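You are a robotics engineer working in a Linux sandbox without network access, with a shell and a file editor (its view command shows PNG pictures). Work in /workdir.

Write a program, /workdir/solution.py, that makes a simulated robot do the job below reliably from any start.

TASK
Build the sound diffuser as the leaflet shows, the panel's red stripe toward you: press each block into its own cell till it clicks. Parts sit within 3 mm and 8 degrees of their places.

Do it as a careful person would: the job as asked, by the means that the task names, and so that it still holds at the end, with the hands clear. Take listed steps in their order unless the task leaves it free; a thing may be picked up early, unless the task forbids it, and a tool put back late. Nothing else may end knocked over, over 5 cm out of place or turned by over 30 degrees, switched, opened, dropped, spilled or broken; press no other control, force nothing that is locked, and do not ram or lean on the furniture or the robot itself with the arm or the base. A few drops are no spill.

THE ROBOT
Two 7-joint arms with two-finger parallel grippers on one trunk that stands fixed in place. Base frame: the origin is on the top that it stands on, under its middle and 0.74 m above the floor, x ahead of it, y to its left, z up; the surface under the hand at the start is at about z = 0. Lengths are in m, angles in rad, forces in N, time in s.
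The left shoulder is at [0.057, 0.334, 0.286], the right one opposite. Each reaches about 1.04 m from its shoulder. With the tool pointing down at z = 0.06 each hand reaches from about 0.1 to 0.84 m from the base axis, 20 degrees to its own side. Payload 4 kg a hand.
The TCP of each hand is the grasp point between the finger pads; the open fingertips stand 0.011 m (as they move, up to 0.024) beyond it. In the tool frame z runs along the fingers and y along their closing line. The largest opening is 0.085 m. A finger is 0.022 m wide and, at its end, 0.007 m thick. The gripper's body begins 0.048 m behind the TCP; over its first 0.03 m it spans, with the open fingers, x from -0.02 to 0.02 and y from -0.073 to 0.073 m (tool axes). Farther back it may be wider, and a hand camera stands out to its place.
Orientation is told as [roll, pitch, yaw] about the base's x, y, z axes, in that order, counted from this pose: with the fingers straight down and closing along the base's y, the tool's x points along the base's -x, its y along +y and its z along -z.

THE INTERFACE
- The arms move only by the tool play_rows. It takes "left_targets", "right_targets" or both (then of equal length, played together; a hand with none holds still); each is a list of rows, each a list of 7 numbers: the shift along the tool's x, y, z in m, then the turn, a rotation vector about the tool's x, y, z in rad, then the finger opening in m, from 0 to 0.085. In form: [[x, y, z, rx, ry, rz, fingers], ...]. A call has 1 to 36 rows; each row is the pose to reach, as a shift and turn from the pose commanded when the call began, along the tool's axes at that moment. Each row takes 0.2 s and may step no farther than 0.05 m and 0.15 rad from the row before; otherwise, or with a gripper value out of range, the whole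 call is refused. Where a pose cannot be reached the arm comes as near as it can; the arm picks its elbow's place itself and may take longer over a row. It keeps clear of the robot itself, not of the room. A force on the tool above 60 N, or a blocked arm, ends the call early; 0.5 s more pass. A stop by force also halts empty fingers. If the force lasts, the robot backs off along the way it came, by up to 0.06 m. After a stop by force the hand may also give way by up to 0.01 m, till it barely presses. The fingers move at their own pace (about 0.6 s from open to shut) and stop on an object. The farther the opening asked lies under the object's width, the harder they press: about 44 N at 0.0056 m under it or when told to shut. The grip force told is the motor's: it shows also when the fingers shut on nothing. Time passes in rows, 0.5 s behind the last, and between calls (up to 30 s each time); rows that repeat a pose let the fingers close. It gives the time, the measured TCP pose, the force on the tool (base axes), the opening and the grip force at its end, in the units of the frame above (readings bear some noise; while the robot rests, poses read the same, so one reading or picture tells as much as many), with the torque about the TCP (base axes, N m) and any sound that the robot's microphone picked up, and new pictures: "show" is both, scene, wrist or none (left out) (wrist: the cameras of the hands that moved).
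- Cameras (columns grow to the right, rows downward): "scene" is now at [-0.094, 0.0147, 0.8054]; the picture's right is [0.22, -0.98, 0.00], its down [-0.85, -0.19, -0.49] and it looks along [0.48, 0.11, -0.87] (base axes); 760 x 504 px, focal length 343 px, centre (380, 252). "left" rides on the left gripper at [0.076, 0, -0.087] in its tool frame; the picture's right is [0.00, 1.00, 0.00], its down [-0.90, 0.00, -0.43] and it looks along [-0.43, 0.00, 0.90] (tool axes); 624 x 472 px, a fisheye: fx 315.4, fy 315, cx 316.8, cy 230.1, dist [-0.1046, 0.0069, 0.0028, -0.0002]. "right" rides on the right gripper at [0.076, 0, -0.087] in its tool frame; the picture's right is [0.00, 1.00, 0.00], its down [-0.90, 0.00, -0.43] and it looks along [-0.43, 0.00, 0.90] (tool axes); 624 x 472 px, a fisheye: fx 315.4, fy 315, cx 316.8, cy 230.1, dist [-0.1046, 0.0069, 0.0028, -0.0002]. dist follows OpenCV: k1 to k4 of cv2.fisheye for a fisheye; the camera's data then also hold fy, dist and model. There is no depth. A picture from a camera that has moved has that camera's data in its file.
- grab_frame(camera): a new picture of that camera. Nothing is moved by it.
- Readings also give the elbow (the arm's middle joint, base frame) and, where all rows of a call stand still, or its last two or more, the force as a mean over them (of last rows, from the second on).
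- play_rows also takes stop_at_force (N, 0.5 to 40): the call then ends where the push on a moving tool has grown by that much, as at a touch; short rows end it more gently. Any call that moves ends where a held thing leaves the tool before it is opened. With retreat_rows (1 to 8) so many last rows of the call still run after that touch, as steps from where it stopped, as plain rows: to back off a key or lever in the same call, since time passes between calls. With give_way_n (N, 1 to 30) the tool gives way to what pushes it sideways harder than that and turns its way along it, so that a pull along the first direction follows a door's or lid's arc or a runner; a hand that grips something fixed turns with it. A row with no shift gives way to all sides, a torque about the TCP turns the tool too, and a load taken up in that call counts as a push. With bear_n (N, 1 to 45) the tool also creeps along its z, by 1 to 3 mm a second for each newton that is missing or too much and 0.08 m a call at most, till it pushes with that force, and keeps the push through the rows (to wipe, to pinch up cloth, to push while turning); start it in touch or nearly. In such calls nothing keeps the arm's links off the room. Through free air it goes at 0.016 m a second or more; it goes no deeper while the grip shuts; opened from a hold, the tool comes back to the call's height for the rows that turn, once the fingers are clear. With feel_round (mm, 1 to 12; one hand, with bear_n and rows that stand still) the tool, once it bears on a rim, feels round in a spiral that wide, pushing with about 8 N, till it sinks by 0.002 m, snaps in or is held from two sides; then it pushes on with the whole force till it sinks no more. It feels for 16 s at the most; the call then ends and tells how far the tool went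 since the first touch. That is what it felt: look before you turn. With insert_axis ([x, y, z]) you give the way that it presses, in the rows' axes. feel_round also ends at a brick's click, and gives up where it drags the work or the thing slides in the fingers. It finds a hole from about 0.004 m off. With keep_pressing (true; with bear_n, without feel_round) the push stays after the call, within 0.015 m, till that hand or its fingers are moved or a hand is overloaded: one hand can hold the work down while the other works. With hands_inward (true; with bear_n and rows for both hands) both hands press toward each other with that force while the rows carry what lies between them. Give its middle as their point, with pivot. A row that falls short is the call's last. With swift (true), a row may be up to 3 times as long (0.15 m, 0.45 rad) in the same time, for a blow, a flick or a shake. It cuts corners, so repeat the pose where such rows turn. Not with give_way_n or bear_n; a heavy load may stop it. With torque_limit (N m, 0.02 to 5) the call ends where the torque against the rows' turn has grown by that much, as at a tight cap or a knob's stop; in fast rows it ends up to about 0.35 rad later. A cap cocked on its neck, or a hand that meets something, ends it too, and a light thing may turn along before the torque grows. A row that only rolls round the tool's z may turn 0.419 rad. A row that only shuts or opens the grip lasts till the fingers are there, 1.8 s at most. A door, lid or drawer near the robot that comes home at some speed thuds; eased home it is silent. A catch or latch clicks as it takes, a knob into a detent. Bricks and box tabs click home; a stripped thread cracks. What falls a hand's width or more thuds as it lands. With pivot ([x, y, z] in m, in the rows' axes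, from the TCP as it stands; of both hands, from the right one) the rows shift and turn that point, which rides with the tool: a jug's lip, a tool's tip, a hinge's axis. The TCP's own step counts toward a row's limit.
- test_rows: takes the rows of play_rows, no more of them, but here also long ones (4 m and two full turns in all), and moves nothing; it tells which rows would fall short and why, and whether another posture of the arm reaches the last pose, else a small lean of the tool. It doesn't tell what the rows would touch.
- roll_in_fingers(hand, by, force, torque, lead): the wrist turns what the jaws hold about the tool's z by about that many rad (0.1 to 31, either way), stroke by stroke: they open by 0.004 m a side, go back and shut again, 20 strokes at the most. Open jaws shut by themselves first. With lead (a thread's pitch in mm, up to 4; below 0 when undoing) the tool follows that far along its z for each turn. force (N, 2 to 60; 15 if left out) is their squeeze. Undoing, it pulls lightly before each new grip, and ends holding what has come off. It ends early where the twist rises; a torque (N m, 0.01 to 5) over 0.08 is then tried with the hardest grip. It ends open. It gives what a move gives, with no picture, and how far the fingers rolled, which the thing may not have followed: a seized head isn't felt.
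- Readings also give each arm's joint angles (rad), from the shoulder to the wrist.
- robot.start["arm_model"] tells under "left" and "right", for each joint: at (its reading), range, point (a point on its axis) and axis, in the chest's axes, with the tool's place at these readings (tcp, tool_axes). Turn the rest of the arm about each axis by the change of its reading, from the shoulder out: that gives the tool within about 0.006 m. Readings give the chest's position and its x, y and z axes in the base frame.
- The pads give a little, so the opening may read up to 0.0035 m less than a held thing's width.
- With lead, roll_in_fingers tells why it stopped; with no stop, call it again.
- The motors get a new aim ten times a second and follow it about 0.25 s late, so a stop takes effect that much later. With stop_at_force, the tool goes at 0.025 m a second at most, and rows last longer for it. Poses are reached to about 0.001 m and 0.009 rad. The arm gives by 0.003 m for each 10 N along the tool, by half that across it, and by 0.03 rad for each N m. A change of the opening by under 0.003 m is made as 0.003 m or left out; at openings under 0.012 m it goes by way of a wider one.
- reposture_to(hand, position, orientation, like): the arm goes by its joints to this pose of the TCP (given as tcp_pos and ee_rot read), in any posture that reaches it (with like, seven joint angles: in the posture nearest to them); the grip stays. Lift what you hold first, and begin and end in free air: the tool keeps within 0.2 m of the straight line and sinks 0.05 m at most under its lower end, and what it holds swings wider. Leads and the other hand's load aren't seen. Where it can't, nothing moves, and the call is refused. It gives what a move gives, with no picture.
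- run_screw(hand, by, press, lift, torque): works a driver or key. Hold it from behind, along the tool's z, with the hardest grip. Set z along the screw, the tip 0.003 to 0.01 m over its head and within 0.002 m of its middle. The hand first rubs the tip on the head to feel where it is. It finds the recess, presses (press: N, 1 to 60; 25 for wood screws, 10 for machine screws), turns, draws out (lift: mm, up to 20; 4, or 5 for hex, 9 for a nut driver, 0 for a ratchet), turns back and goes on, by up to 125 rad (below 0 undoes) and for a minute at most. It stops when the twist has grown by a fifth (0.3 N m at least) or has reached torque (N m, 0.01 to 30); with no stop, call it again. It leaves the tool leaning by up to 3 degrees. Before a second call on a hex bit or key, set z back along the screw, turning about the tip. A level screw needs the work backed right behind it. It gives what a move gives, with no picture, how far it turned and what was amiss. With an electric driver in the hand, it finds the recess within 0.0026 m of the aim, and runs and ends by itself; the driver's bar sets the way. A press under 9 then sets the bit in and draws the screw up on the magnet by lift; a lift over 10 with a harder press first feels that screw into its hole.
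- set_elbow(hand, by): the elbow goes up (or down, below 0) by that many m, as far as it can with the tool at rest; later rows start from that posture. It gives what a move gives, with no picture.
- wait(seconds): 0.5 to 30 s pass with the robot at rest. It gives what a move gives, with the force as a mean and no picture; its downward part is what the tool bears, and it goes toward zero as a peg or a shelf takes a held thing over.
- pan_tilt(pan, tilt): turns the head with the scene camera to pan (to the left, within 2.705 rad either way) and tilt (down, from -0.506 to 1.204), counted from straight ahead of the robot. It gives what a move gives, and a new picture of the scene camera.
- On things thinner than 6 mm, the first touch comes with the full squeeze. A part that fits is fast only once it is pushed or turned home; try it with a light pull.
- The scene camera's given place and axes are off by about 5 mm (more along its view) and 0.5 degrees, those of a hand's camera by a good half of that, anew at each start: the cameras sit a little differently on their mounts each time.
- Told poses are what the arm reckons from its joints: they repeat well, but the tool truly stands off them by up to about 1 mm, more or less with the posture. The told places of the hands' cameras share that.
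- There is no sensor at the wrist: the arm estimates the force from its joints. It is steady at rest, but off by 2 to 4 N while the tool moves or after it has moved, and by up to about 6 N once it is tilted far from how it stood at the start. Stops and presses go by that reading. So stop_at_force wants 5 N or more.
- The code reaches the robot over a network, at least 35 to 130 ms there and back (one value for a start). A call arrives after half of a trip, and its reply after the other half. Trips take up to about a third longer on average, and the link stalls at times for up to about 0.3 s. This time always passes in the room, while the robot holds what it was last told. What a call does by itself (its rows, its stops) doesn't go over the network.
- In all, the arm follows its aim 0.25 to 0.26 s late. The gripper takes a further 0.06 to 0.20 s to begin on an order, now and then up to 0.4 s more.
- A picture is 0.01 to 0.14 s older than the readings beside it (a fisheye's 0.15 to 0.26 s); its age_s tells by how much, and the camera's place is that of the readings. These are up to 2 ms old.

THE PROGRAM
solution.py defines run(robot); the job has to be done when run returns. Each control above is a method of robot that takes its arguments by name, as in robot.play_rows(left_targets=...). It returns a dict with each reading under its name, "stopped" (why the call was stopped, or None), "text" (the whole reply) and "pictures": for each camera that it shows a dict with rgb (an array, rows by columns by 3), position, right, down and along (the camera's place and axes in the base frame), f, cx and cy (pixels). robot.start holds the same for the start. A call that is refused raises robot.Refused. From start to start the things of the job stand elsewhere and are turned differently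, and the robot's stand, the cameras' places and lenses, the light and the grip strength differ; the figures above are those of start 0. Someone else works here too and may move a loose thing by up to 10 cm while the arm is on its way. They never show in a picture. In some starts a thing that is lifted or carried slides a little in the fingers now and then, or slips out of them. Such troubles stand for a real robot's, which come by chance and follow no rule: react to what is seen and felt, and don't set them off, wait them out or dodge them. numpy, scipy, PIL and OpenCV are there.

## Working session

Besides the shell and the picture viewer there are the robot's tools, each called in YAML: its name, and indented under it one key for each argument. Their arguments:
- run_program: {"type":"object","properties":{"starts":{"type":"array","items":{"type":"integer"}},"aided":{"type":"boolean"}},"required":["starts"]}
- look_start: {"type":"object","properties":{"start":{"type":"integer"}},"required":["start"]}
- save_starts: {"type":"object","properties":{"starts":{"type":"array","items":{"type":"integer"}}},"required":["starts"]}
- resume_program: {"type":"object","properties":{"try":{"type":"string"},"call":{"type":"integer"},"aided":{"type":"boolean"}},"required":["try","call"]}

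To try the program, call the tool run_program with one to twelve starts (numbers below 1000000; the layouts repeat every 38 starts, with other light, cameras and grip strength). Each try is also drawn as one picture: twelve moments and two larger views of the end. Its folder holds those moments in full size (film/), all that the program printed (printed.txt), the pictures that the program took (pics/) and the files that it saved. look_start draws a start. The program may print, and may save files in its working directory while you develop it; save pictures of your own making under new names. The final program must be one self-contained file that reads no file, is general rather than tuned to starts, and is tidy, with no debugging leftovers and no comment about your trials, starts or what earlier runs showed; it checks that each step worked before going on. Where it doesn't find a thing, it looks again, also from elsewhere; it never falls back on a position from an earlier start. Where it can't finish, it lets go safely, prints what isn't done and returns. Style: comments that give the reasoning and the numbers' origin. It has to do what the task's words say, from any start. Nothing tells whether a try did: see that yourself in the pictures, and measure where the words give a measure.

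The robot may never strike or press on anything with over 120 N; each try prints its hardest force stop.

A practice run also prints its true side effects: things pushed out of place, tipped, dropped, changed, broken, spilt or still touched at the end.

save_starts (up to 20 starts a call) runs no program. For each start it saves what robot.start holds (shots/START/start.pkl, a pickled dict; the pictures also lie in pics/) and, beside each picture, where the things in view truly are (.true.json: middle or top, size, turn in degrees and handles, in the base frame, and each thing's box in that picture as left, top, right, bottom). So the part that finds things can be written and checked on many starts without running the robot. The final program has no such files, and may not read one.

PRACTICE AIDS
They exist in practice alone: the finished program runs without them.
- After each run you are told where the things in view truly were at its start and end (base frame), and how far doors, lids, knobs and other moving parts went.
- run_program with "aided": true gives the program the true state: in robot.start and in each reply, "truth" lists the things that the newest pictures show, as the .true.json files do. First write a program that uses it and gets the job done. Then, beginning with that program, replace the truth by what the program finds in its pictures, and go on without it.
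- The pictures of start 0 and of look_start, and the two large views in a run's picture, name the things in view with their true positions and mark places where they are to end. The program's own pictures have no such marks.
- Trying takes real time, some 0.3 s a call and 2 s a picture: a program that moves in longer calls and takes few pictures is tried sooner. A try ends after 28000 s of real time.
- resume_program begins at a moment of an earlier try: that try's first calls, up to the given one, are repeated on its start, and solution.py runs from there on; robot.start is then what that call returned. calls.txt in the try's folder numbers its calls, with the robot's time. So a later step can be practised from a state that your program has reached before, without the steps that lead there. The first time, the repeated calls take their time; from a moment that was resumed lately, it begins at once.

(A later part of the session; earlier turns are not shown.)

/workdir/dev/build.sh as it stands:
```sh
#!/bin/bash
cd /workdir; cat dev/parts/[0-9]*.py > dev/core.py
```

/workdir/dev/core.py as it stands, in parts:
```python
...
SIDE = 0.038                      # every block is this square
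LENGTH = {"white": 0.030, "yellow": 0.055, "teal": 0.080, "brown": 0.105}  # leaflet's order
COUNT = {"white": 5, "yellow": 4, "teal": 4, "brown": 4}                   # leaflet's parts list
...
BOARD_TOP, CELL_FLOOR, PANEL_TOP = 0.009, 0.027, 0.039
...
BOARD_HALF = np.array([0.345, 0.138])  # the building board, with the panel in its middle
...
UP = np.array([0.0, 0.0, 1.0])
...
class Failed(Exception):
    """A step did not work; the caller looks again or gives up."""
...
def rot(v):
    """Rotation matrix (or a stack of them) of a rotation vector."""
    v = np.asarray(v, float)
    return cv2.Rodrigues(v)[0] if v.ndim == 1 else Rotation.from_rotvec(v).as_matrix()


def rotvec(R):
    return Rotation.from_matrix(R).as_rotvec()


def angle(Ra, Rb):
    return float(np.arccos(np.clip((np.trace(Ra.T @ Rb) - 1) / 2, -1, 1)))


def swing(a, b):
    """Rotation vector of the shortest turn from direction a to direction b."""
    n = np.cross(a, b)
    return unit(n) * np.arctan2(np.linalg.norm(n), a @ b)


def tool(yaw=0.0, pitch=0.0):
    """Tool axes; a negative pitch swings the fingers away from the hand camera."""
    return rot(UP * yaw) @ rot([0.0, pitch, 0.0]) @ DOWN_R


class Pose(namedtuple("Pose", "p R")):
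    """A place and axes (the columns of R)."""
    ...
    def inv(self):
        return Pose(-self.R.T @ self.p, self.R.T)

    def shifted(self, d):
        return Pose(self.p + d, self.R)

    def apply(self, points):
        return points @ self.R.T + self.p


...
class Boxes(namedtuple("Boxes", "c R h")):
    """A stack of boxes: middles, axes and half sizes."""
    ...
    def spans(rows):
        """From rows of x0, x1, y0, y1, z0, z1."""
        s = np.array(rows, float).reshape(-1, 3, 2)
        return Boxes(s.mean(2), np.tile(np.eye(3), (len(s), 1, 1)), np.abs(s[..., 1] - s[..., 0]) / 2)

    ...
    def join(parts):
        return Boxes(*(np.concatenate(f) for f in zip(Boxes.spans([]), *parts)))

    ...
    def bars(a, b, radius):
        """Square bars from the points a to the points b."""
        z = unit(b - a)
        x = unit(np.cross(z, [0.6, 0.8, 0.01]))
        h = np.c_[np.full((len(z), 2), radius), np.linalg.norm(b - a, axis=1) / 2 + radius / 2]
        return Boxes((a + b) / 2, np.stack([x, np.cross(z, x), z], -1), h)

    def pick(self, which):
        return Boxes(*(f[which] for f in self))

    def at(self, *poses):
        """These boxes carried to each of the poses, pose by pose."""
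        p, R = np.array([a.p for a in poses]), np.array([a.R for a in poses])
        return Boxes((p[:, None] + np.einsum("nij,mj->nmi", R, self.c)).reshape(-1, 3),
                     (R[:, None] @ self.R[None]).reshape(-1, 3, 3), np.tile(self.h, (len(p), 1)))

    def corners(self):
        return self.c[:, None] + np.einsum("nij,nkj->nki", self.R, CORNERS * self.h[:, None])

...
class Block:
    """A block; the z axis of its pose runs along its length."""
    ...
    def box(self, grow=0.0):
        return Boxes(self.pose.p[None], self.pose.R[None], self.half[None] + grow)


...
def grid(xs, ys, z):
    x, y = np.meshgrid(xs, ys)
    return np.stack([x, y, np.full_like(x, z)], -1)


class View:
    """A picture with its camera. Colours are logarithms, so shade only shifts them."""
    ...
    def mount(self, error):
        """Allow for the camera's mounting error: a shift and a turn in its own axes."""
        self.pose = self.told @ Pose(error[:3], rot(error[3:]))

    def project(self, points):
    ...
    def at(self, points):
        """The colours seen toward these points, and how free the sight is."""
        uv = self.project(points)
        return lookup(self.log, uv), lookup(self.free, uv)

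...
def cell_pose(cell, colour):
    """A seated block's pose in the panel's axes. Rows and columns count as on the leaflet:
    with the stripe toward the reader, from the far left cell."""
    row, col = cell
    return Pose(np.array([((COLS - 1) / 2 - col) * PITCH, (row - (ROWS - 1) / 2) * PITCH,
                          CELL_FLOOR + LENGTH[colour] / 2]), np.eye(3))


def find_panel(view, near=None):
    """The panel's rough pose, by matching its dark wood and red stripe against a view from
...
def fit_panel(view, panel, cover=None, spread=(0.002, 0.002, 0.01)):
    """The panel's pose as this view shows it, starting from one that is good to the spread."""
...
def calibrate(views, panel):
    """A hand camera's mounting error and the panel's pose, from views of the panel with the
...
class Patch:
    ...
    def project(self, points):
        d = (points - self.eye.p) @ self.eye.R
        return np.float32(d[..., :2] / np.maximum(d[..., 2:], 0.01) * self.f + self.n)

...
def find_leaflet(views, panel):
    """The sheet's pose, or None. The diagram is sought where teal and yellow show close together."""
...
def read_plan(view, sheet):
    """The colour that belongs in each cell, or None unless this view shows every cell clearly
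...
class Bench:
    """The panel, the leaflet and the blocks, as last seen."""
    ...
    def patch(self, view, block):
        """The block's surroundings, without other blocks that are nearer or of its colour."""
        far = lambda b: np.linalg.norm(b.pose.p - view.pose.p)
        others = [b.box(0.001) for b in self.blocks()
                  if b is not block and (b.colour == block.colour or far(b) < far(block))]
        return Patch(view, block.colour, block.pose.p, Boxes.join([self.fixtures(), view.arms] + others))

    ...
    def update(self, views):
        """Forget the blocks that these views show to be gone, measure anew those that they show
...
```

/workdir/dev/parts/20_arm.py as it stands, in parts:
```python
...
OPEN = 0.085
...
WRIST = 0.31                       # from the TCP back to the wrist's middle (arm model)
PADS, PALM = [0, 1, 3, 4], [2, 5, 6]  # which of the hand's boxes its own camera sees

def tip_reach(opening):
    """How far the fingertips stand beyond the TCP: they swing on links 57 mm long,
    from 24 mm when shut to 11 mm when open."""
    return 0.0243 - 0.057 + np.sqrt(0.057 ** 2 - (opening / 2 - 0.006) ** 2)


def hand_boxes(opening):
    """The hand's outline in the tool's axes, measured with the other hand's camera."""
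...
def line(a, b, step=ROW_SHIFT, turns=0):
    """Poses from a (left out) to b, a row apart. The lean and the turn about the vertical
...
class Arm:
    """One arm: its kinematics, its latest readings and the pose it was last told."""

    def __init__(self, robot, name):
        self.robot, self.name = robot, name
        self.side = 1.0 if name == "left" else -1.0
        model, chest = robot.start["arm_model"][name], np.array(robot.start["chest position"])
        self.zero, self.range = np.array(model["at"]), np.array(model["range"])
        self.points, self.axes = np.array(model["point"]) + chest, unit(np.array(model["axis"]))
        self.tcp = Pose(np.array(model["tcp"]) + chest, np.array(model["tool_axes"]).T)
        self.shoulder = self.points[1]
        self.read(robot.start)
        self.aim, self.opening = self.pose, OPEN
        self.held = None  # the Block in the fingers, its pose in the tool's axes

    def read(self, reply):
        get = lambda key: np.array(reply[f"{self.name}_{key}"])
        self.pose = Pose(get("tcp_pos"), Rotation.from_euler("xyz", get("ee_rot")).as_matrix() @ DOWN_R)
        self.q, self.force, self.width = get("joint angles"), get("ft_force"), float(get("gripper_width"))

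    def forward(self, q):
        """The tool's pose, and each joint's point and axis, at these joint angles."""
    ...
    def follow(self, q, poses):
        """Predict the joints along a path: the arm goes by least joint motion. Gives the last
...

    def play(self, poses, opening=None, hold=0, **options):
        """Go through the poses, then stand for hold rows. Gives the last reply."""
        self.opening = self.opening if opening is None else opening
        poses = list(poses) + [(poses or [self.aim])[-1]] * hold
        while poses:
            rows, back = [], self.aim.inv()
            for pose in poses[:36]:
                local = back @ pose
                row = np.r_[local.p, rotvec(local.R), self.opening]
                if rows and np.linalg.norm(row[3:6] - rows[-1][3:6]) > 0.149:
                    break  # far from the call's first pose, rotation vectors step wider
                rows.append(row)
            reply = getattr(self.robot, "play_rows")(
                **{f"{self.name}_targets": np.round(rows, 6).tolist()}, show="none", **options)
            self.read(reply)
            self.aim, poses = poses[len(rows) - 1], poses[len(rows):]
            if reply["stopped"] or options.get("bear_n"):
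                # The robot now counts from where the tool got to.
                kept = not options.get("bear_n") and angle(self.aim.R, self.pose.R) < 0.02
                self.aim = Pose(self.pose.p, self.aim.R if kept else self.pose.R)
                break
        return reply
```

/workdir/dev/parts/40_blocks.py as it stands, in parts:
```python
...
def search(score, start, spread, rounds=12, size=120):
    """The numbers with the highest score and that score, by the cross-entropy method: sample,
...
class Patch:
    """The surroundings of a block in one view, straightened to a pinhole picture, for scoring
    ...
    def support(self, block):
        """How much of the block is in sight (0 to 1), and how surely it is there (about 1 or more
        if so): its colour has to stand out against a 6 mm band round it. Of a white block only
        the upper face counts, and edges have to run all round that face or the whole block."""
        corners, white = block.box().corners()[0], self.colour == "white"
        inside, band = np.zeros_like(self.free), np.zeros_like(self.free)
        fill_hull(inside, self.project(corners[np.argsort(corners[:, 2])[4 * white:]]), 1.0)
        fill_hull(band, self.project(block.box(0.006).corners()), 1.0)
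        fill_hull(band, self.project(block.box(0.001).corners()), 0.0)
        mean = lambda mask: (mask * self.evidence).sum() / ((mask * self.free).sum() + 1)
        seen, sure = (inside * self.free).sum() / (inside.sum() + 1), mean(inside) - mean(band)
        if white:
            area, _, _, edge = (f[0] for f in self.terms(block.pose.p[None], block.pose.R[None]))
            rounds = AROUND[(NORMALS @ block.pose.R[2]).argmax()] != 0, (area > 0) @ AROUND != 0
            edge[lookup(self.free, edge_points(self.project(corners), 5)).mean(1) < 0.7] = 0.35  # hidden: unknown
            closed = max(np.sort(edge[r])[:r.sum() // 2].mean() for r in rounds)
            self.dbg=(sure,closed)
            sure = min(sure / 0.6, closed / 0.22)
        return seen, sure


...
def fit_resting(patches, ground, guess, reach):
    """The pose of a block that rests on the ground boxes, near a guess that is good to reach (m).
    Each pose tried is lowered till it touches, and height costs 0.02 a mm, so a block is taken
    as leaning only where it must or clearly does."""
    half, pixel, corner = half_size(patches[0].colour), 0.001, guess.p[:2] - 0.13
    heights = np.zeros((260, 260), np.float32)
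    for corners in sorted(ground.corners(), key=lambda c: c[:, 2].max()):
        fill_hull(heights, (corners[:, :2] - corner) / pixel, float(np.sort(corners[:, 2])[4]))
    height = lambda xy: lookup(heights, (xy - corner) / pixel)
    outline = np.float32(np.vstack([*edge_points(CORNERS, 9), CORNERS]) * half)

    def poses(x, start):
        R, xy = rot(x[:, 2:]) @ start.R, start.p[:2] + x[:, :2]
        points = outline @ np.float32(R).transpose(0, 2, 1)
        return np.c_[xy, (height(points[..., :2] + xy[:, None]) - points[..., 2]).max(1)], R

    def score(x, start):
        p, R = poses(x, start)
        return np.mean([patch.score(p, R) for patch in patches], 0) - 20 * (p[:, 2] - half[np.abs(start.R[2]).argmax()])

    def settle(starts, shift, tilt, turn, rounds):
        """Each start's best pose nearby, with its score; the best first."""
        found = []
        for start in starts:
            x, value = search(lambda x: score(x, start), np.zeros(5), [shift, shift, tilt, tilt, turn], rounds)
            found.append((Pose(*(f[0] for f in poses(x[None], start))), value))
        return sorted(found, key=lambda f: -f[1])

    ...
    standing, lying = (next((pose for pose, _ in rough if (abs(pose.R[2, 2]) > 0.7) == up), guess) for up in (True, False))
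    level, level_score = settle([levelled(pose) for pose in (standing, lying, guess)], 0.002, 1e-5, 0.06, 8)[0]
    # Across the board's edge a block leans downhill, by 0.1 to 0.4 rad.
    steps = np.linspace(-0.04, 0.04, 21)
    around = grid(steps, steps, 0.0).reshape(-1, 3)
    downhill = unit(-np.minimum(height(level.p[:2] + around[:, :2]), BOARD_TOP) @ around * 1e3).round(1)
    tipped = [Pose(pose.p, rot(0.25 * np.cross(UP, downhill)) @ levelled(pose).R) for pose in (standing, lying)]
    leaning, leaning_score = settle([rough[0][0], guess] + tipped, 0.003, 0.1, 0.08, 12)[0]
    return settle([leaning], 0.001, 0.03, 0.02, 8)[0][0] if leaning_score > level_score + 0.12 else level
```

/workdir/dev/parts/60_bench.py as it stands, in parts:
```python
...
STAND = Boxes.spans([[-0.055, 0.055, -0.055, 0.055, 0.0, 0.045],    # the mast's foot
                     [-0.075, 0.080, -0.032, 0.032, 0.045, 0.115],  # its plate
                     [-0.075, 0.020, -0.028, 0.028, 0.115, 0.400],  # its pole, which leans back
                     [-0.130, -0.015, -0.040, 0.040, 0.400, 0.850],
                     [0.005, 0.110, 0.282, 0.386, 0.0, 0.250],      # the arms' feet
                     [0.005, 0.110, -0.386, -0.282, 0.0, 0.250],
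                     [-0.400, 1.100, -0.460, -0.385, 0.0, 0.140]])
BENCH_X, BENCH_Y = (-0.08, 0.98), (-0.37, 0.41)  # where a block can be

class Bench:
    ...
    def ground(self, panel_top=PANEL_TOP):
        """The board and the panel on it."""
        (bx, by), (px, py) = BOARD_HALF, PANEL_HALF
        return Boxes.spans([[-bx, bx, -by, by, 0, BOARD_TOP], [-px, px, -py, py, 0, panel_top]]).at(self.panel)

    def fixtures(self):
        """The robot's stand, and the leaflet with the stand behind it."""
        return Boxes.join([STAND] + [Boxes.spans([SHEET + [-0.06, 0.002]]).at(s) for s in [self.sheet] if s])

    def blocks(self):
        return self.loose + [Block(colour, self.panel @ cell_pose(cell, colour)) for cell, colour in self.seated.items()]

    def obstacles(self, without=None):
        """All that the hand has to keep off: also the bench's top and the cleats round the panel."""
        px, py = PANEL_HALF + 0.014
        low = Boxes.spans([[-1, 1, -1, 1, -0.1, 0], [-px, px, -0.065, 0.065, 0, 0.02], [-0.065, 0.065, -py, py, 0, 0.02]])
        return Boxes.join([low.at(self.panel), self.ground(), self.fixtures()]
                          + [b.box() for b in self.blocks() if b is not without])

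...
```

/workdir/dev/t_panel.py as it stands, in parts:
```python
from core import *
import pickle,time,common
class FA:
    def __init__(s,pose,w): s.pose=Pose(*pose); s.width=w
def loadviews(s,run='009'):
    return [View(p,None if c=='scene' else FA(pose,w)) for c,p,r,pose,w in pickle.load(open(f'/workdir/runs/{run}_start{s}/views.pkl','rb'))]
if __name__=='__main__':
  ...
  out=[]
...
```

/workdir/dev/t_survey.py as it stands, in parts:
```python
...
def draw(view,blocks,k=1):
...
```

```bash
cd /workdir/dev; cat > t_s2.py <<'E'
from t_survey import *
out=[];ev=[]
for s,i,c in ((7,1,[0.239,0.147,0.02]),(7,2,[0.239,0.147,0.02]),(7,1,[0.116,-0.15,0.04]),(6,3,[0.68,0.11,0.024])):
    V=loadviews(s); p=find_panel(V[0]); e,pn,miss=calibrate(V[5:8],p)
    for v in V[1:8]: v.mount(e)
    B=Bench(pn); B.sheet=find_leaflet(V[1:5],pn); B.update(V[1:5]); v=V[i]
    u=np.int32(v.project(np.array(c))*4); 
    cut=lambda im: cv2.getRectSubPix(im,(400,400),(float(u[0]),float(u[1])))
    out.append(cut(draw(v,B.loose,4))); ev.append(cut(draw(v,[],4)))
cv2.imwrite('v.jpg',np.vstack([np.hstack(out),np.hstack(ev)]),[1,92])
E
python3 t_s2.py
```

```text
(no output)
```

View /workdir/dev/v.jpg

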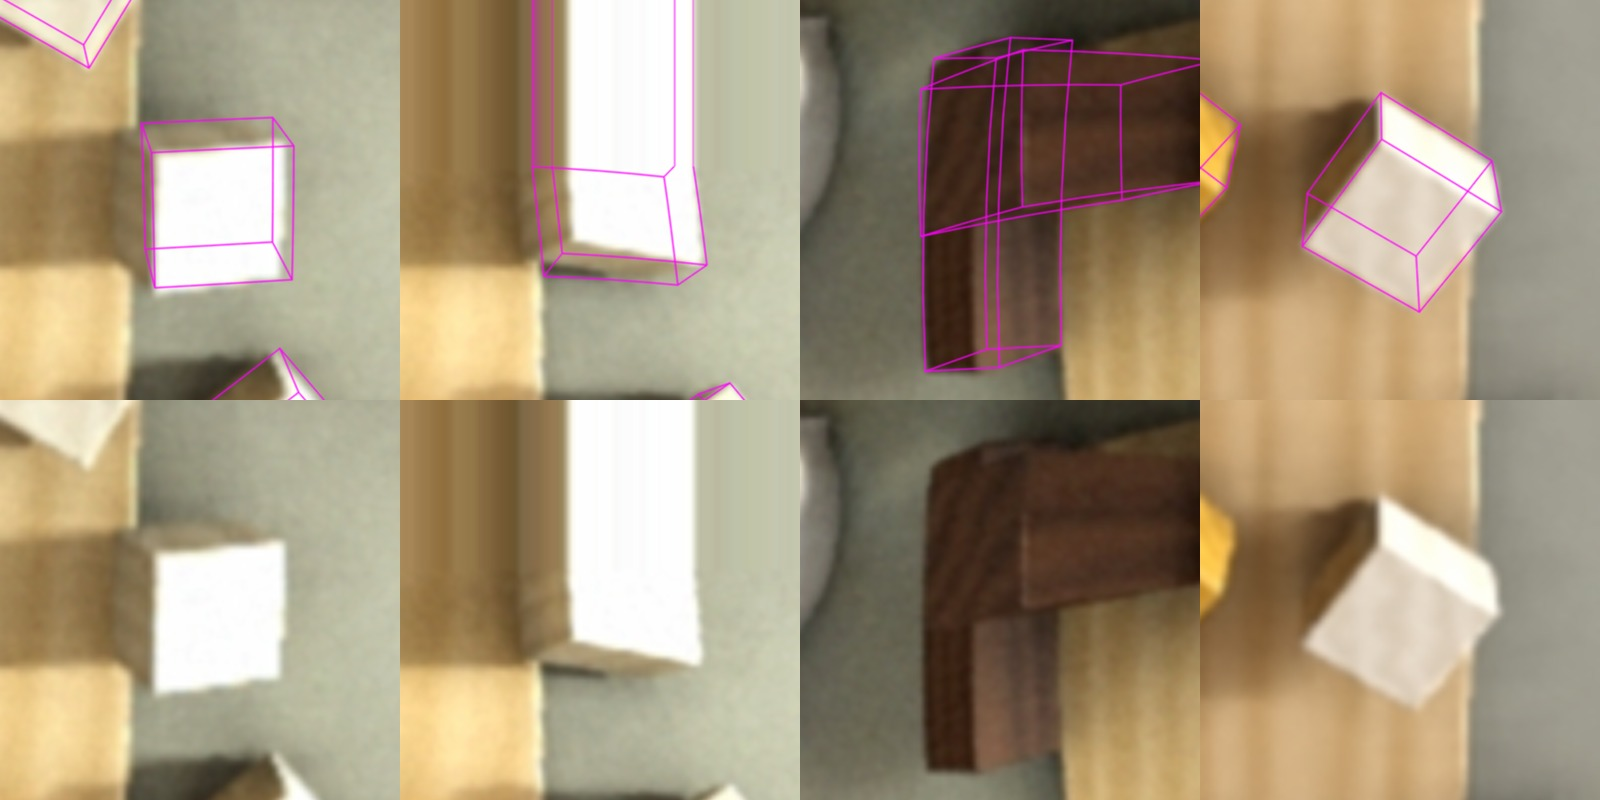

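```bash
cd /workdir/dev; python3 - <<'E'
p='parts/40_blocks.py'; s=open(p).read()
a=s.index('    def poses(x, start):'); b=s.index('    def settle(')
s=s[:a]+'''    def poses(x, start):
        """The resting poses for rows of shift and turn, and the highest ground under each."""
        R, xy = rot(x[:, 2:]) @ start.R, start.p[:2] + x[:, :2]
        points = outline @ np.float32(R).transpose(0, 2, 1)
        under = height(points[..., :2] + xy[:, None])
        return np.c_[xy, (under - points[..., 2]).max(1)], R, under.max(1)

    def score(x, start):
        p, R, under = poses(x, start)
        raised = p[:, 2] - half[np.abs(start.R[2]).argmax()]
        unstable = np.maximum(raised - under, 0)  # higher than it would be lying level
        return (np.mean([patch.score(p, R) for patch in patches], 0)
                - 10 * (raised + unstable) - np.minimum(100 * unstable, 0.1))

'''+s[b:]
s=s.replace("for f in poses(x[None], start))), value))","for f in poses(x[None], start)[:2])), value))").replace("level_score + 0.12","level_score + 0.04").replace("< 0.7] = 0.35","< 0.7] = 0.3")
s=s.replace('''Each pose tried is lowered till it touches, and height costs 0.02 a mm, so a block is taken
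    as leaning only where it must or clearly does."""''','''Each pose tried is lowered till it touches, and height counts against it, so a block is taken
    as leaning or lying on another only where it must or clearly does."""''')
open(p,'w').write(s)
p='parts/20_arm.py'; s=open(p).read()
a=s.index('    def play(self')
s=s[:a]+'''    def boxes(self):
        """The arm's links and its hand, where they are now."""
        points = self.forward(self.q)[1]
        return Boxes.bars(points[[1, 3]], points[[3, 5]], LINK_RADIUS), hand_boxes(self.width).at(self.pose)

    def play(self, poses, opening=None, hold=0, **options):
        """Go through the poses, then stand for hold rows; gives the last reply. Rows count from the
        pose last commanded. That is taken to be the measured one, so errors cannot add up."""
        self.opening = self.opening if opening is None else opening
        poses = list(poses) + [(poses or [self.pose])[-1]] * hold
        while True:
            rows, back = [], self.pose.inv()
            for pose in poses[:36]:
                local = back @ pose
                row = np.r_[local.p, rotvec(local.R), self.opening]
                if rows and np.linalg.norm(row[3:6] - rows[-1][3:6]) > 0.149:
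                    break  # far from the call's first pose, rotation vectors step wider
                rows.append(row)
            targets = {f"{self.name}_targets": np.round(rows, 6).tolist()}
            reply = self.robot.play_rows(**targets, show="none", **options)
            self.read(reply)
            goal, poses = poses[len(rows) - 1], poses[len(rows):]
            self.arrived = np.linalg.norm(goal.p - self.pose.p) < 0.012 and angle(goal.R, self.pose.R) < 0.06
            if reply["stopped"] or not self.arrived or not poses:
                return reply
            poses[:1] = line(self.pose, poses[0])


'''
s=s.replace("        self.aim, self.opening = self.pose, OPEN\n        self.held = None  # the Block in the fingers, its pose in the tool's axes\n","""        self.opening, self.arrived = OPEN, True
        self.held = None          # the Block in the fingers, its pose in the tool's axes
        self.camera_error = None  # see calibrate
""")
s=s.replace("PADS, PALM =","LINK_RADIUS = 0.05\nPADS, PALM =").replace("its latest readings and the pose it was last told","its latest readings and what it holds").replace("its kinematics, its","its kinematics, its")
open(p,'w').write(s)
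E
./build.sh; python3 t_s3.py | cut -c1-200
```

```text
3 17 9.8s true [(0.73, 1.9, 2), (0.6, 1.9, 2), (0.62, 1.9, 2), (0.64, 2.0, 2), (0.71, 1.6, 2)] false 7 [(-0.01, 0.6, 198), (0.12, 0.4, 44), (0.3, -0.1, 104)]
   missing [] extra [('bro', array([753.4, -71.9,  28. ]))]
6 18 13.0s true [(0.27, 1.8, 2), (0.61, 1.9, 2), (0.69, 1.6, 2), (0.15, 1.8, 3), (0.61, 1.7, 3)] false 14 [(0.03, 1.0, 58), (0.06, 0.8, 143), (0.1, 1.1, 232)]
   missing [] extra [('tea', array([ -44.9, -114.4,   19. ])), ('bro', array([ 738.3, -100.4,   61.5]))]
7 18 13.8s true [(0.71, 1.7, 0), (0.64, 1.7, 1), (0.16, 1.1, 1), (0.69, 1.9, 1), (0.35, 1.9, 1)] false 18 [(0.3, 0.6, 209), (0.3, 1.1, 199), (0.3, 1.1, 200)]
   missing [] extra [('tea', array([ -42.9, -113. ,   19. ])), ('bro', array([782. , -89.1,  25.7]))]
10 18 11.8s true [(0.74, 1.8, 1), (0.73, 1.6, 3), (0.71, 1.7, 1), (0.68, 1.8, 2), (0.44, 1.9, 2)] false 14 [(0.3, -1.0, 276), (0.3, -0.8, 277), (0.3, 1.2, 203)]
   missing [] extra [('tea', array([ -41.1, -111.6,   19. ])), ('bro', array([ 736.4, -100.2,   61.5]))]
30 18 8.8s true [(0.68, 1.8, 1), (0.58, 1.9, 1), (0.72, 1.9, 2), (0.66, 1.5, 1), (0.68, 1.7, 2)] false 3 [(-0.09, 0.2, 318), (-0.08, 0.1, 316), (0.0, 0.8, 209)]
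   missing [] extra [('tea', array([ -41.3, -110.2,   19. ])), ('bro', array([761.8, -84.5,  28. ]))]
31 18 10.0s true [(0.67, 1.9, 2), (0.68, 1.2, 1), (0.55, 1.9, 0), (0.64, 1.6, 1), (0.59, 1.8, 1)] false 8 [(0.22, 0.0, 307), (0.3, 0.7, 225), (0.3, 1.1, 187)]
   missing [] extra [('tea', array([ -42.4, -110.4,   19. ])), ('bro', array([780. , -62.4,  26. ]))]
```

```bash
cd /workdir/dev; python3 - <<'E'
p='parts/20_arm.py'; s=open(p).read()
s=s.replace('''        while True:
            rows, back = [], self.pose.inv()
''','''        while True:
            poses[:1] = line(self.pose, poses[0], step=0.049)
            rows, back = [], self.pose.inv()
''').replace('''                return reply
            poses[:1] = line(self.pose, poses[0])
''','''                return reply
''')
open(p,'w').write(s)
p='parts/40_blocks.py'; s=open(p).read()
s+='''def fit_held(view, hand, block):
    """A held block's pose in the tool's axes, or None if it does not show. Between the pads it
    can only have slid and pivoted about their closing line."""
    patch = Patch(view, block.colour, (hand @ block.pose).p, Boxes.spans([]), held=True)

    def poses(x):
        turn = rot(np.outer(x[:, 3], [0, 1, 0]))
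        return turn @ block.pose.p + x[:, :3], turn @ block.pose.R

    def score(x):
        p, R = poses(x)
        return patch.score(hand.apply(p), hand.R @ R) - np.linalg.norm(x / [0.15, 0.03, 0.15, 3.0], axis=1)

    x, _ = max((search(score, np.zeros(4), np.array([0.002, 0.0003, 0.002, 0.03]) * wide, 14) for wide in (1, 2.5, 5)),
               key=lambda found: found[1])
    pose = Pose(*(f[0] for f in poses(x[None])))
    return pose if patch.support(Block(block.colour, hand @ pose))[1] > 0.7 else None


'''
open(p,'w').write(s)
E
cat > parts/70_plan.py <<'E'
# ---------------------------------------------------------------- planning
HOVER, LIFT = 0.10, 0.07     # the hand looks from so far back along its fingers, and lifts so far
REACH = (0.27, 0.715)        # from shoulder to wrist, with the elbow off both its ends
STEEPEST = np.radians(62)    # the most that the hand leans; flatter, its housing meets the bench
SQUEEZE = 0.008              # the opening asked lies so far under a block's width: the full grip

Grasp = namedtuple("Grasp", "cost block pose width opening")


def backed(pose, distance=HOVER):
    return pose.shifted(-pose.R[:, 2] * distance)


def hand_room(poses, opening, width, obstacles):
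    """For each pose, the clearance that the hand has on its way in or out along its fingers, with
    the fingers at that opening and at the block's width. Parts behind the fingers are told 5 mm
    less than they have, as they are placed less surely."""
    hand, back = hand_boxes(opening), UP * HOVER / 2
    parts = Boxes.join([Boxes(hand.c - back, hand.R, hand.h + back), hand_boxes(width).pick(PADS)])
    gaps = parts.at(*poses).gaps(obstacles, 0.02).reshape(len(poses), -1)
    gaps[:, [i for i in range(len(hand.c)) if i not in PADS]] -= 0.005
    return gaps.min(1)


def strain(arm, poses):
    """A cost for a wrist near the ends of its reach at any of the poses; infinite beyond them."""
    far = [np.linalg.norm(backed(pose, WRIST).p - arm.shoulder) for pose in poses]
    if min(far) < REACH[0] or max(far) > REACH[1]:
        return np.inf
    return 15 * (max(0, REACH[0] + 0.06 - min(far)) + max(0, max(far) - REACH[1] + 0.05))


def effort(arm, pose):
    """A cost for the way to the pose; it also keeps an arm to its own side."""
    return np.linalg.norm(pose.p - arm.pose.p) + 0.15 * angle(pose.R, arm.pose.R) + 3 * max(0, -arm.side * pose.p[1] - 0.08)


def grasps(block, obstacles, skews):
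    """Ways to take the block, the best for each direction of the hand. A block that is held by its
    end can go into its cell; one held aslant is first stood up; any other is first laid down in
    the open. Each such extra handling costs 3. skews: by how much the jaws may be rolled off
    the block's faces, for blocks at the edge of the reach."""
    found = []
    for axis in range(3):
        width, across = 2 * block.half[axis], block.pose.R[:, axis]
        if abs(across[2]) > 0.72 or width > 0.06:
            continue
        top, end = sorted((k for k in range(3) if k != axis), key=lambda k: -abs(block.pose.R[2, k]))
        up = block.pose.R[:, top] * np.sign(block.pose.R[2, top])
        along = np.cross(across, up)
        # The fingertips go 21 mm down its sides, which keeps them 4 mm over a seated block of
        # the next lower colour; on a white one 14 mm, which keeps them 4 mm over the panel.
        depth = min(0.021, 2 * block.half[top] - 0.016)
        span = min(block.half[end] - 0.014, 0.03)
        for skew in skews:
            poses, costs, ways = [], [], []
            for lean, flip in itertools.product(np.radians(np.arange(-60, 61, 15)), (1, -1)):
                z = -up * np.cos(lean) - along * np.sin(lean)
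                R = np.stack([np.cross(flip * across, z), flip * across, z], 1)
                R = rot(along * skew) @ R
                if R[2, 2] > -np.cos(STEEPEST):
                    continue
                for shift in np.linspace(-span, span, 3 + 2 * (span > 0.01)):
                    pads = block.pose.p + along * shift + up * (block.half[top] - depth + 0.011 * np.cos(lean))
                    pose = Pose(pads + R[:, 2] * (0.011 - tip_reach(width)), R)
                    length = block.pose.R[:, 2] * -np.sign(block.pose.R[:, 2] @ z)  # toward the hand
                    slant = np.arccos(min(1.0, -length @ z))
                    # Standing the block up must leave the hand above the block's foot.
                    over = ((hand_boxes(width).at(pose).corners() - block.pose.p) @ length).min() + block.half[2]
                    if slant < 0.01 and abs(shift) < 1e-6 and not skew:
                        cost = 0.0
                    elif slant < STEEPEST and over > 0.009 and (top == 2 or not skew):
                        cost = 3 + max(slant, abs(lean)) + 30 * max(0, 0.025 - over)
                    else:
                        cost = 6 + abs(lean)
                    poses.append(pose), ways.append((lean, flip))
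                    costs.append(cost + 15 * abs(shift) + 5 * abs(skew))
            best = {}
            for slack in (0.022, 0.012):
                opening = min(OPEN, width * np.cos(skew) + 2 * block.half[top] * abs(np.sin(skew)) + slack)
                room = np.minimum(hand_room(poses, opening, width, obstacles), 0.012)
                own = hand_boxes(opening).at(*poses).gaps(block.box()).reshape(len(poses), -1).min(1)
                for pose, cost, way, room, own in zip(poses, costs, ways, room, own):
                    cost += 250 * (0.012 - room) + 80 * (0.022 - slack)
                    if room > 0.002 and own > 0.003 and cost < best.get(way, [np.inf])[0]:
                        best[way] = Grasp(cost, block, pose, width, opening)
            found += best.values()
    return found


def load_boxes(arm):
    """The hand and what it holds, in the tool's axes."""
    return Boxes.join([hand_boxes(arm.width), arm.held.box()] if arm.held else [hand_boxes(OPEN), hand_boxes(arm.width)])


def arm_follows(arm, q, poses, obstacles):
    """The joint angles after the path, or None if the arm cannot follow it with its links clear."""
    result = arm.follow(q, poses)
    if result is None:
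        return None
    shoulder, elbow, wrist = np.moveaxis(result[1], 1, 0)
    links = Boxes.bars(np.vstack([(shoulder + elbow) / 2, elbow]), np.vstack([elbow, wrist]), LINK_RADIUS)
    return result[0] if links.gaps(obstacles).min() > 0.01 else None


def route(arm, goal, then, obstacles):
    """A clear path to the goal from which the arm can go on through the poses in then, or None.
    The lowest is taken, so that a block that slips has not far to fall."""
    start, parts = arm.pose, load_boxes(arm)
    needed = min(0.02, parts.at(start, goal).gaps(obstacles).min() - 0.002)
    middle = np.array([0.38, 0.15 * arm.side, 0.28])  # the arm is at ease there at any yaw
    then = [pose for a, b in zip([goal] + then, then) for pose in line(a, b)]
    for by_middle, turns in itertools.product((False, True), (0, 1)):
        plain = line(start, goal, turns=turns)
        if by_middle:
            via = Pose(middle, plain[len(plain) // 2].R)
            plain = line(start, via) + line(via, goal)
        misses = 0
        for height, slope in [(0, 0)] + list(itertools.product((0.17, 0.21, 0.26, 0.32), (1.0, 1e6))):
            path = [start]
            for pose in [start] + plain + [goal]:
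                top = min(height, *(end.p[2] + slope * (np.linalg.norm(pose.p[:2] - end.p[:2]) + 1e-5) for end in (start, goal)))
                path += line(path[-1], pose.shifted(UP * max(0, top - pose.p[2])))
            path = path[2:] + line(path[-1], goal)
            if parts.at(*path).gaps(obstacles).min() < needed:
                continue
            if arm_follows(arm, arm.q, path + then, obstacles) is not None:
                return path
            misses += 1
            if misses == 2:
                break
    return None


def open_spots(bench, obstacles):
    """Level places on the bench or the board with their room: the distance to the nearest thing."""
    spots = grid(np.arange(0.12, 0.72, 0.02), np.arange(-0.32, 0.35, 0.02), 0.0).reshape(-1, 3)
    off_board = (np.abs(bench.panel.inv().apply(spots)[:, :2]) - BOARD_HALF).max(1)
    spots[:, 2] = np.where(off_board < 0, BOARD_TOP, 0.0)
    tall = obstacles.pick(obstacles.corners()[..., 2].max(1) > BOARD_TOP + 0.005)
    posts = Boxes.bars(spots, spots + UP * 0.15, 0.0)
    return spots, posts.gaps(tall, 0.12), np.abs(off_board)


def set_down_poses(arm, bench, obstacles):
    """Tool poses for setting the held block down in the open, the best first: standing if the
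    hand's lean allows it, else the same way up as it was taken."""
    block, (spots, room, off_edge) = arm.held, open_spots(bench, obstacles)
    foot = block.pose.R[:, 2] * np.sign(block.pose.R[2, 2])
    found = []
    for extra, down in ((0, foot), (5, arm.held_down)):
        extents = np.abs(down @ block.pose.R)
        level = rot(swing(arm.pose.R @ down, -UP)) @ arm.pose.R
        if level[2, 2] > -np.cos(STEEPEST + 0.1):
            continue
        radius = np.linalg.norm(block.half * (extents < 0.7))
        # It has to be taken again from above, which this arm does best 0.35 to 0.6 m from its shoulder.
        far = np.linalg.norm((spots - arm.shoulder)[:, :2], axis=1)
        costs = (np.linalg.norm(spots - arm.pose.p, axis=1) + np.linalg.norm(spots - bench.panel.p, axis=1)
                 + 20 * np.maximum(0, np.abs(far - 0.47) - 0.12) + 15 * np.maximum(0, radius + 0.06 - room))
        costs[(room < radius + 0.025) | (off_edge < radius + 0.015)] = np.inf
        chosen = []
        for i in np.argsort(costs)[:np.isfinite(costs).sum()]:
            if len(chosen) < 14 and all(np.linalg.norm(spots[i] - spots[j]) > 0.05 for j in chosen):
                chosen.append(i)
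        options = [(costs[i], Pose(spots[i] + UP * (extents @ block.half) - R @ block.pose.p, R))
                   for i in chosen for R in rot(np.outer(np.arange(12) * np.pi / 6, UP)) @ level]
        if options:
            clear = hand_room([pose for _, pose in options], OPEN, arm.width, obstacles)
            found += [(extra + cost + 60 * (0.015 - gap) + 0.3 * angle(pose.R, arm.pose.R)
                       + strain(arm, [pose, backed(pose), pose.shifted(UP * LIFT)]), pose)
                      for (cost, pose), gap in zip(options, clear) if gap > 0.002]
    return [pose for cost, pose in sorted(found, key=lambda f: f[0]) if cost < np.inf]


def seat_pose(panel, cell, block, quarter):
    """The tool's pose with the held block seated in the cell, turned by so many quarter turns."""
    upright = Pose(block.pose.p, block.pose.R * ([1, 1, 1] if block.pose.R[2, 2] < 0 else [1, -1, -1]))
    return panel @ cell_pose(cell, block.colour) @ Pose(np.zeros(3), rot(UP * quarter * np.pi / 2)) @ upright.inv()


def held_by_end(block):
    """Whether the block stands along the fingers, well centred and deep enough to be pressed home."""
    axis = block.pose.R[:, 2] * np.sign(block.pose.R[2, 2])
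    head = block.pose.p - axis * block.half[2]
    return axis[2] > np.cos(0.26) and abs(head[0]) < 0.009 and tip_reach(SIDE) - head[2] > 0.007


E
cat > parts/80_job.py <<'E'
# ---------------------------------------------------------------- the job
GUARD = 9.0    # N; a touch. The force reading is off by up to 4 N while the arm moves.
PRESS = 24.0   # N; a block clicks home at about 16 N
RELEASE = 0.052  # the opening that lets go of a block among its neighbours


class Builder:
    def __init__(self, robot):
        self.robot, self.arms = robot, [Arm(robot, "left"), Arm(robot, "right")]
        self.bench, self.plan, self.parked = None, {}, set()
        self.surveys = 0

    # ------------------------------------------------------------ moving
    def obstacles(self, arm, without=None):
        other = next(a for a in self.arms if a is not arm)
        room = self.bench.obstacles(without) if self.bench else Boxes.join([STAND, UNSEEN])
        unread = [UNSEEN_LEAFLET] if not (self.bench and self.bench.sheet) else []
        return Boxes.join([room, *unread, *(other.boxes() if other in self.parked else [])])

    def travel(self, arm, poses, **options):
        """Play a path through free air; the block in the fingers has to stay there."""
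        reply = arm.play(poses, **options)
        if arm.held and arm.width < arm.opening + SQUEEZE / 2:
            arm.held = None
            raise Failed("the block slipped out of the fingers")
        if reply["stopped"] or not arm.arrived:
            raise Failed(f"the {arm.name} arm did not get there: {reply['stopped'] or 'out of reach'}")

    def go(self, arm, choices, without=None):
        """Go to the first goal that has a route; choices are (goal, poses to follow later, label).
        Gives that label."""
        for other in self.arms:
            if other is not arm:
                self.park(other)
        obstacles = self.obstacles(arm, without)
        for goal, then, label in itertools.islice(choices, 40):
            path = route(arm, goal, then, obstacles)
            if path:
                self.parked.discard(arm)
                self.travel(arm, path, opening=None if arm.held else OPEN, hold=1)
                return label
        raise Failed(f"no way for the {arm.name} arm")

    def park(self, arm):
        """Take the arm out to its own side, where it hides nothing and is not in the other's way."""
        if arm in self.parked:
            return
        other = next(a for a in self.arms if a is not arm)
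        obstacles = Boxes.join([self.obstacles(arm), *other.boxes()])
        for yaw in sorted((1.6, 2.4, 3.1, 4.0), key=lambda yaw: angle(tool(arm.side * yaw), arm.pose.R)):
            path = route(arm, Pose(np.array([0.29, 0.46 * arm.side, 0.33]), tool(arm.side * yaw)), [], obstacles)
            if path:
                self.travel(arm, path, opening=OPEN)
                self.parked.add(arm)
                return
        raise Failed(f"no way to park the {arm.name} arm")

    # ------------------------------------------------------------ looking
    def picture(self, arm):
        other = next(a for a in self.arms if a is not arm)
        held = [arm.held.box(0.006).at(arm.pose)] if arm.held else []
        view = View(self.robot.grab_frame(camera=arm.name)["pictures"][arm.name], arm,
                    Boxes.join([*other.boxes(), arm.boxes()[0].pick([0])] + held))
        if arm.camera_error is not None:
            view.mount(arm.camera_error)
        return view

    def pictures(self, arm, poses):
        """A view from each of the poses that the arm can get to."""
        views = []
        for pose in poses:
            try:
                self.go(arm, [(pose, [], None)])
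                views.append(self.picture(arm))
            except Failed as error:
                print("View left out:", error)
        return views

    def find_panel(self):
        for pan, tilt in ((0.0, 1.05), (0.3, 0.95), (-0.3, 1.15)):
            self.robot.pan_tilt(pan=pan, tilt=tilt)
            panel = find_panel(View(self.robot.grab_frame(camera="scene")["pictures"]["scene"]))
            if panel is not None:
                return panel
        raise Failed("the panel is not in sight")

    def calibrate(self, arm):
        """Find the hand camera's mounting error, and the panel's exact pose, from above the panel."""
        for height in (0.17, 0.20, 0.16):
            poses = [Pose(self.bench.panel.p + rot(UP * yaw) @ [ahead, 0, height], tool(yaw, 0.1))
                     for yaw, ahead in ((1.57 * arm.side, 0.03), (3.0 * arm.side, 0.07), (4.6 * arm.side, 0.03))]
            views = self.pictures(arm, sorted(poses, key=lambda pose: angle(pose.R, arm.pose.R)))
            if len(views) > 1:
                error, panel, miss = calibrate(views, self.bench.panel)
                if miss < 0.6:
                    arm.camera_error, self.bench.panel = error, panel
                    return
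        raise Failed("the panel's cells could not be measured")

    def survey(self):
        """Look over the whole bench; each further survey looks from other places, and closer."""
        shift = np.array([[0, 0, 0], [0.05, 0.06, -0.04], [-0.03, -0.07, -0.04]])[self.surveys % 3]
        self.surveys += 1
        views = []
        for arm, places in zip(self.arms, SURVEY):
            if arm.camera_error is None:
                self.calibrate(arm)
            views += self.pictures(arm, [Pose(np.array(p) + shift, tool(yaw, pitch)) for *p, yaw, pitch in places])
        self.read_leaflet(views)
        self.bench.update(views)

    def read_leaflet(self, views):
        sheet = find_leaflet(views, self.bench.panel)
        if sheet is not None:
            self.bench.sheet = sheet
            self.plan = self.plan or next(filter(None, (read_plan(view, sheet) for view in views)), {})

    # ------------------------------------------------------------ handling
    def choose_grasp(self, blocks, arms):
        """The best grasp that an arm can get to, as (arm, grasp), or None."""
        for skews in ((0.0,), (0.22, -0.22, 0.44, -0.44)):
            options = []
            for block in blocks:
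                for grasp in grasps(block, self.bench.obstacles(block), skews):
                    pose = grasp.pose
                    tried = sum(np.linalg.norm(pose.p - p) < 0.02 and angle(pose.R, R) < 0.2 for p, R in block.bad_grasps)
                    for arm in arms:
                        cost = (grasp.cost + strain(arm, [pose, backed(pose), pose.shifted(UP * LIFT)])
                                + effort(arm, backed(pose)) + 0.8 * (arm in self.parked)
                                + 4 * tried + len(block.bad_grasps))
                        if cost < np.inf:
                            options.append((cost, arm, grasp))
            for _, arm, grasp in sorted(options, key=lambda option: option[0])[:40]:
                if route(arm, backed(grasp.pose), [grasp.pose, grasp.pose.shifted(UP * LIFT)], self.obstacles(arm)):
                    return arm, grasp
        return None

    def fetch(self, colour):
        """Pick up a block of that colour or, if all are hemmed in, a neighbour. Gives the arm."""
        wanted = [b for b in self.bench.loose if b.colour == colour]
        if not wanted:
            self.survey()
            raise Failed(f"no {colour} block was in sight")
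        near = [b for b in self.bench.loose
                if b not in wanted and min(np.linalg.norm(b.pose.p - w.pose.p) for w in wanted) < 0.13]
        choice = self.choose_grasp(wanted, self.arms) or self.choose_grasp(near, self.arms)
        if choice is None:
            self.survey()
            raise Failed(f"no {colour} block can be reached")
        # Look from just above it, since it may have been moved, and choose again.
        for _ in range(3):
            arm, grasp = choice
            block, hover = grasp.block, backed(grasp.pose)
            block.bad_grasps.append(grasp.pose)
            self.go(arm, [(hover, [grasp.pose, grasp.pose.shifted(UP * LIFT)], None)])
            block.bad_grasps.pop()
            self.bench.update([self.picture(arm)])
            if block not in self.bench.loose:
                raise Failed(f"the {block.colour} block is no longer there")
            choice = self.choose_grasp([block], [arm])
            if choice is None:
                block.bad_grasps.append(grasp.pose)
                break
            hover = backed(choice[1].pose)
            if np.linalg.norm(hover.p - arm.pose.p) < 0.04 and angle(hover.R, arm.pose.R) < 0.45:
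                self.take(arm, choice[1])
                return arm
        raise Failed(f"no good grasp on the {block.colour} block")

    def take(self, arm, grasp):
        block, hover = grasp.block, backed(grasp.pose)
        block.bad_grasps.append(grasp.pose)
        self.travel(arm, line(arm.pose, hover), opening=grasp.opening)
        self.travel(arm, line(arm.pose, grasp.pose, 0.02), stop_at_force=GUARD)
        hand = arm.pose
        arm.play([], opening=grasp.width - SQUEEZE, hold=2)
        if arm.width < grasp.width - SQUEEZE / 2:
            raise Failed(f"the fingers shut beside the {block.colour} block")
        self.bench.loose.remove(block)
        pose = hand.inv() @ block.pose
        if arm.width < grasp.width + 0.003:
            # The pads have centred the block and turned it square to them.
            face = pose.R[:, np.abs(pose.R[1]).argmax()]
            pose = Pose(pose.p * [1, 0, 1], rot(swing(face * np.sign(face[1]), np.eye(3)[1])) @ pose.R)
        lowest = np.abs(block.pose.R[2]).argmax()
        arm.held, arm.held_down = Block(block.colour, pose), -pose.R[:, lowest] * np.sign(block.pose.R[2, lowest])
        self.travel(arm, line(arm.pose, arm.pose.shifted(UP * LIFT), 0.02))

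    def check_load(self, arm):
        """Look at how the block sits in the fingers, since it may have slid. Gives the view."""
        view = self.picture(arm)
        pose = fit_held(view, arm.pose, arm.held) if arm.width < 2 * arm.held.half[np.abs(arm.held.pose.R[1]).argmax()] + 0.003 else None
        if pose is not None:
            arm.held_down = pose.R @ arm.held.pose.R.T @ arm.held_down
            arm.held.pose = pose
        return view

    def let_go(self, arm, opening, away):
        arm.held = None
        arm.play([], opening=opening, hold=2)
        self.travel(arm, line(arm.pose, arm.pose.shifted(away), 0.025))

    def set_down(self, arm):
        """Set the held block down in the open."""
        for _ in range(3):
            poses = set_down_poses(arm, self.bench, self.obstacles(arm))
            pose = self.go(arm, ((p.shifted(UP * LIFT), [p, backed(p)], p) for p in poses))
            target = pose @ arm.held.pose
            self.bench.update([self.check_load(arm)])
            pose = target @ arm.held.pose.inv()
            obstacles = self.obstacles(arm)
            if (hand_room([pose], OPEN, arm.width, obstacles)[0] > 0
                    and arm.held.box(0.01).at(pose).gaps(self.bench.block_boxes())[0] > 0):
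                break
        self.travel(arm, line(arm.pose, pose.shifted(UP * 0.015), 0.025))
        arm.play(line(arm.pose, pose.shifted(-UP * 0.003), 0.006), stop_at_force=6.0)
        self.bench.loose.append(Block(arm.held.colour, target))
        self.let_go(arm, OPEN, -arm.pose.R[:, 2] * HOVER)

    def insert(self, arm, cells):
        """Press the held block into one of the cells till it clicks."""
        block, bench = arm.held, self.bench
        # The block's foot passes 15 mm over the tallest seated block.
        rise = UP * (max([PANEL_TOP - CELL_FLOOR] + [LENGTH[c] for c in bench.seated.values()]) + 0.015)
        ways = list(itertools.product(cells, range(4)))
        poses = [seat_pose(bench.panel, cell, block, quarter) for cell, quarter in ways]
        room = hand_room(poses, RELEASE, SIDE, self.obstacles(arm))
        order = sorted((i for i in range(len(ways)) if room[i] > 0), key=lambda i: effort(arm, poses[i]))
        cell, quarter = self.go(arm, ((poses[i].shifted(rise), [poses[i]], ways[i]) for i in order))
        # Block and panel are measured in the same picture, so the camera's errors largely cancel.
        view = self.check_load(arm)
        bench.update([view])
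        panel = fit_panel(view, bench.panel, Boxes.join([view.arms, bench.block_boxes()]))
        seat = seat_pose(panel, cell, block, quarter)
        if not held_by_end(block) or hand_room([seat], RELEASE, SIDE, self.obstacles(arm))[0] < 0:
            raise Failed("the block has slid in the fingers")
        self.travel(arm, line(arm.pose, seat.shifted(rise)), hold=1)
        above = lambda: arm.pose.p[2] - seat.p[2]
        reply = arm.play(line(arm.pose, seat.shifted(-UP * 0.004), 0.02), stop_at_force=GUARD)
        if above() > PANEL_TOP - CELL_FLOOR + 0.008:
            raise Failed("the block touched something above its cell")
        if above() < 0.006:
            reply = arm.play(line(arm.pose, arm.pose.shifted(-UP * 0.02), 0.002), stop_at_force=PRESS)
        if "heard" not in reply:
            reply = arm.play([], hold=5, bear_n=PRESS, feel_round=4, insert_axis=(-UP @ arm.pose.R).tolist())
        if "heard" not in reply:
            raise Failed("the block did not click")
        bench.seated[cell] = block.colour
        self.let_go(arm, RELEASE, rise + UP * 0.01)

    def recover(self):
        """After a step that failed: draw back, set down what is held and look again."""
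        for arm in self.arms:
            if arm in self.parked:
                continue
            if arm.held:
                arm.play(line(arm.pose, arm.pose.shifted(UP * max(0.0, 0.22 - arm.pose.p[2])), 0.02))
                self.set_down(arm)
            elif arm.pose.p[2] < 0.2:
                arm.play([], opening=min(OPEN, arm.width + 0.025), hold=2)
                arm.play(line(arm.pose, backed(arm.pose, 0.08), 0.02))
            self.bench.update([self.picture(arm)])

    def build(self):
        for arm in self.arms[::-1]:
            self.park(arm)
        self.bench = Bench(self.find_panel())
        while not self.plan and self.surveys < 3:
            self.survey()
        if not self.plan:
            raise Failed("the leaflet could not be read")
        for colour in LENGTH:  # the leaflet's order of steps
            for _ in range(8 * COUNT[colour]):
                cells = [cell for cell, c in self.plan.items() if c == colour and cell not in self.bench.seated]
                if not cells:
                    break
                try:
                    arm = self.fetch(colour)
                    if arm.held.colour == colour and held_by_end(arm.held):
                        self.insert(arm, cells)
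                    else:
                        self.set_down(arm)
                except Failed as error:
                    print("Trying again:", error)
                    self.recover()


def run(robot):
    builder = Builder(robot)
    try:
        builder.build()
    except Failed as error:
        print("Stopped:", error)
    for arm in builder.arms:
        builder.park(arm)
E
python3 - <<'E'
p='/workdir/dev/parts/60_bench.py'; s=open(p).read()
s=s.replace('''BENCH_X, BENCH_Y''','''# Till they have been seen, the hand keeps out of wherever the blocks and the leaflet may be.
UNSEEN = Boxes.spans([[-1.0, 1.5, -1.0, 1.0, -0.1, 0.12]])
UNSEEN_LEAFLET = Boxes.spans([[0.42, 1.1, -0.45, -0.22, 0.0, 0.275], [0.42, 1.1, -0.22, -0.15, 0.0, 0.12]])
# Survey views of the left and the right hand: x, y, z, yaw, pitch. They overlap, and the last
# ones face the leaflet's side of the bench.
SURVEY = ([(0.74, 0.09, 0.23, 3.14, 0.40), (0.48, 0.16, 0.26, 3.14, 0.30), (0.30, 0.15, 0.26, 3.14, 0.0),
           (0.14, 0.10, 0.26, 0.0, 0.25)],
          [(0.14, -0.10, 0.26, 0.0, 0.25), (0.40, -0.08, 0.26, 0.0, 0.1), (0.62, -0.04, 0.26, 0.0, 0.0)])
BENCH_X, BENCH_Y''',1)
s=s.replace('''    def obstacles(self, without=None):''','''    def block_boxes(self, without=None):
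        return Boxes.join(b.box() for b in self.blocks() if b is not without)

    def obstacles(self, without=None):''').replace('''self.ground(), self.fixtures()]
                          + [b.box() for b in self.blocks() if b is not without])''','''self.ground(), self.fixtures(), self.block_boxes(without)])''')
open(p,'w').write(s)
E
./build.sh; python3 -c "import core"
```

```text
(no output)
```

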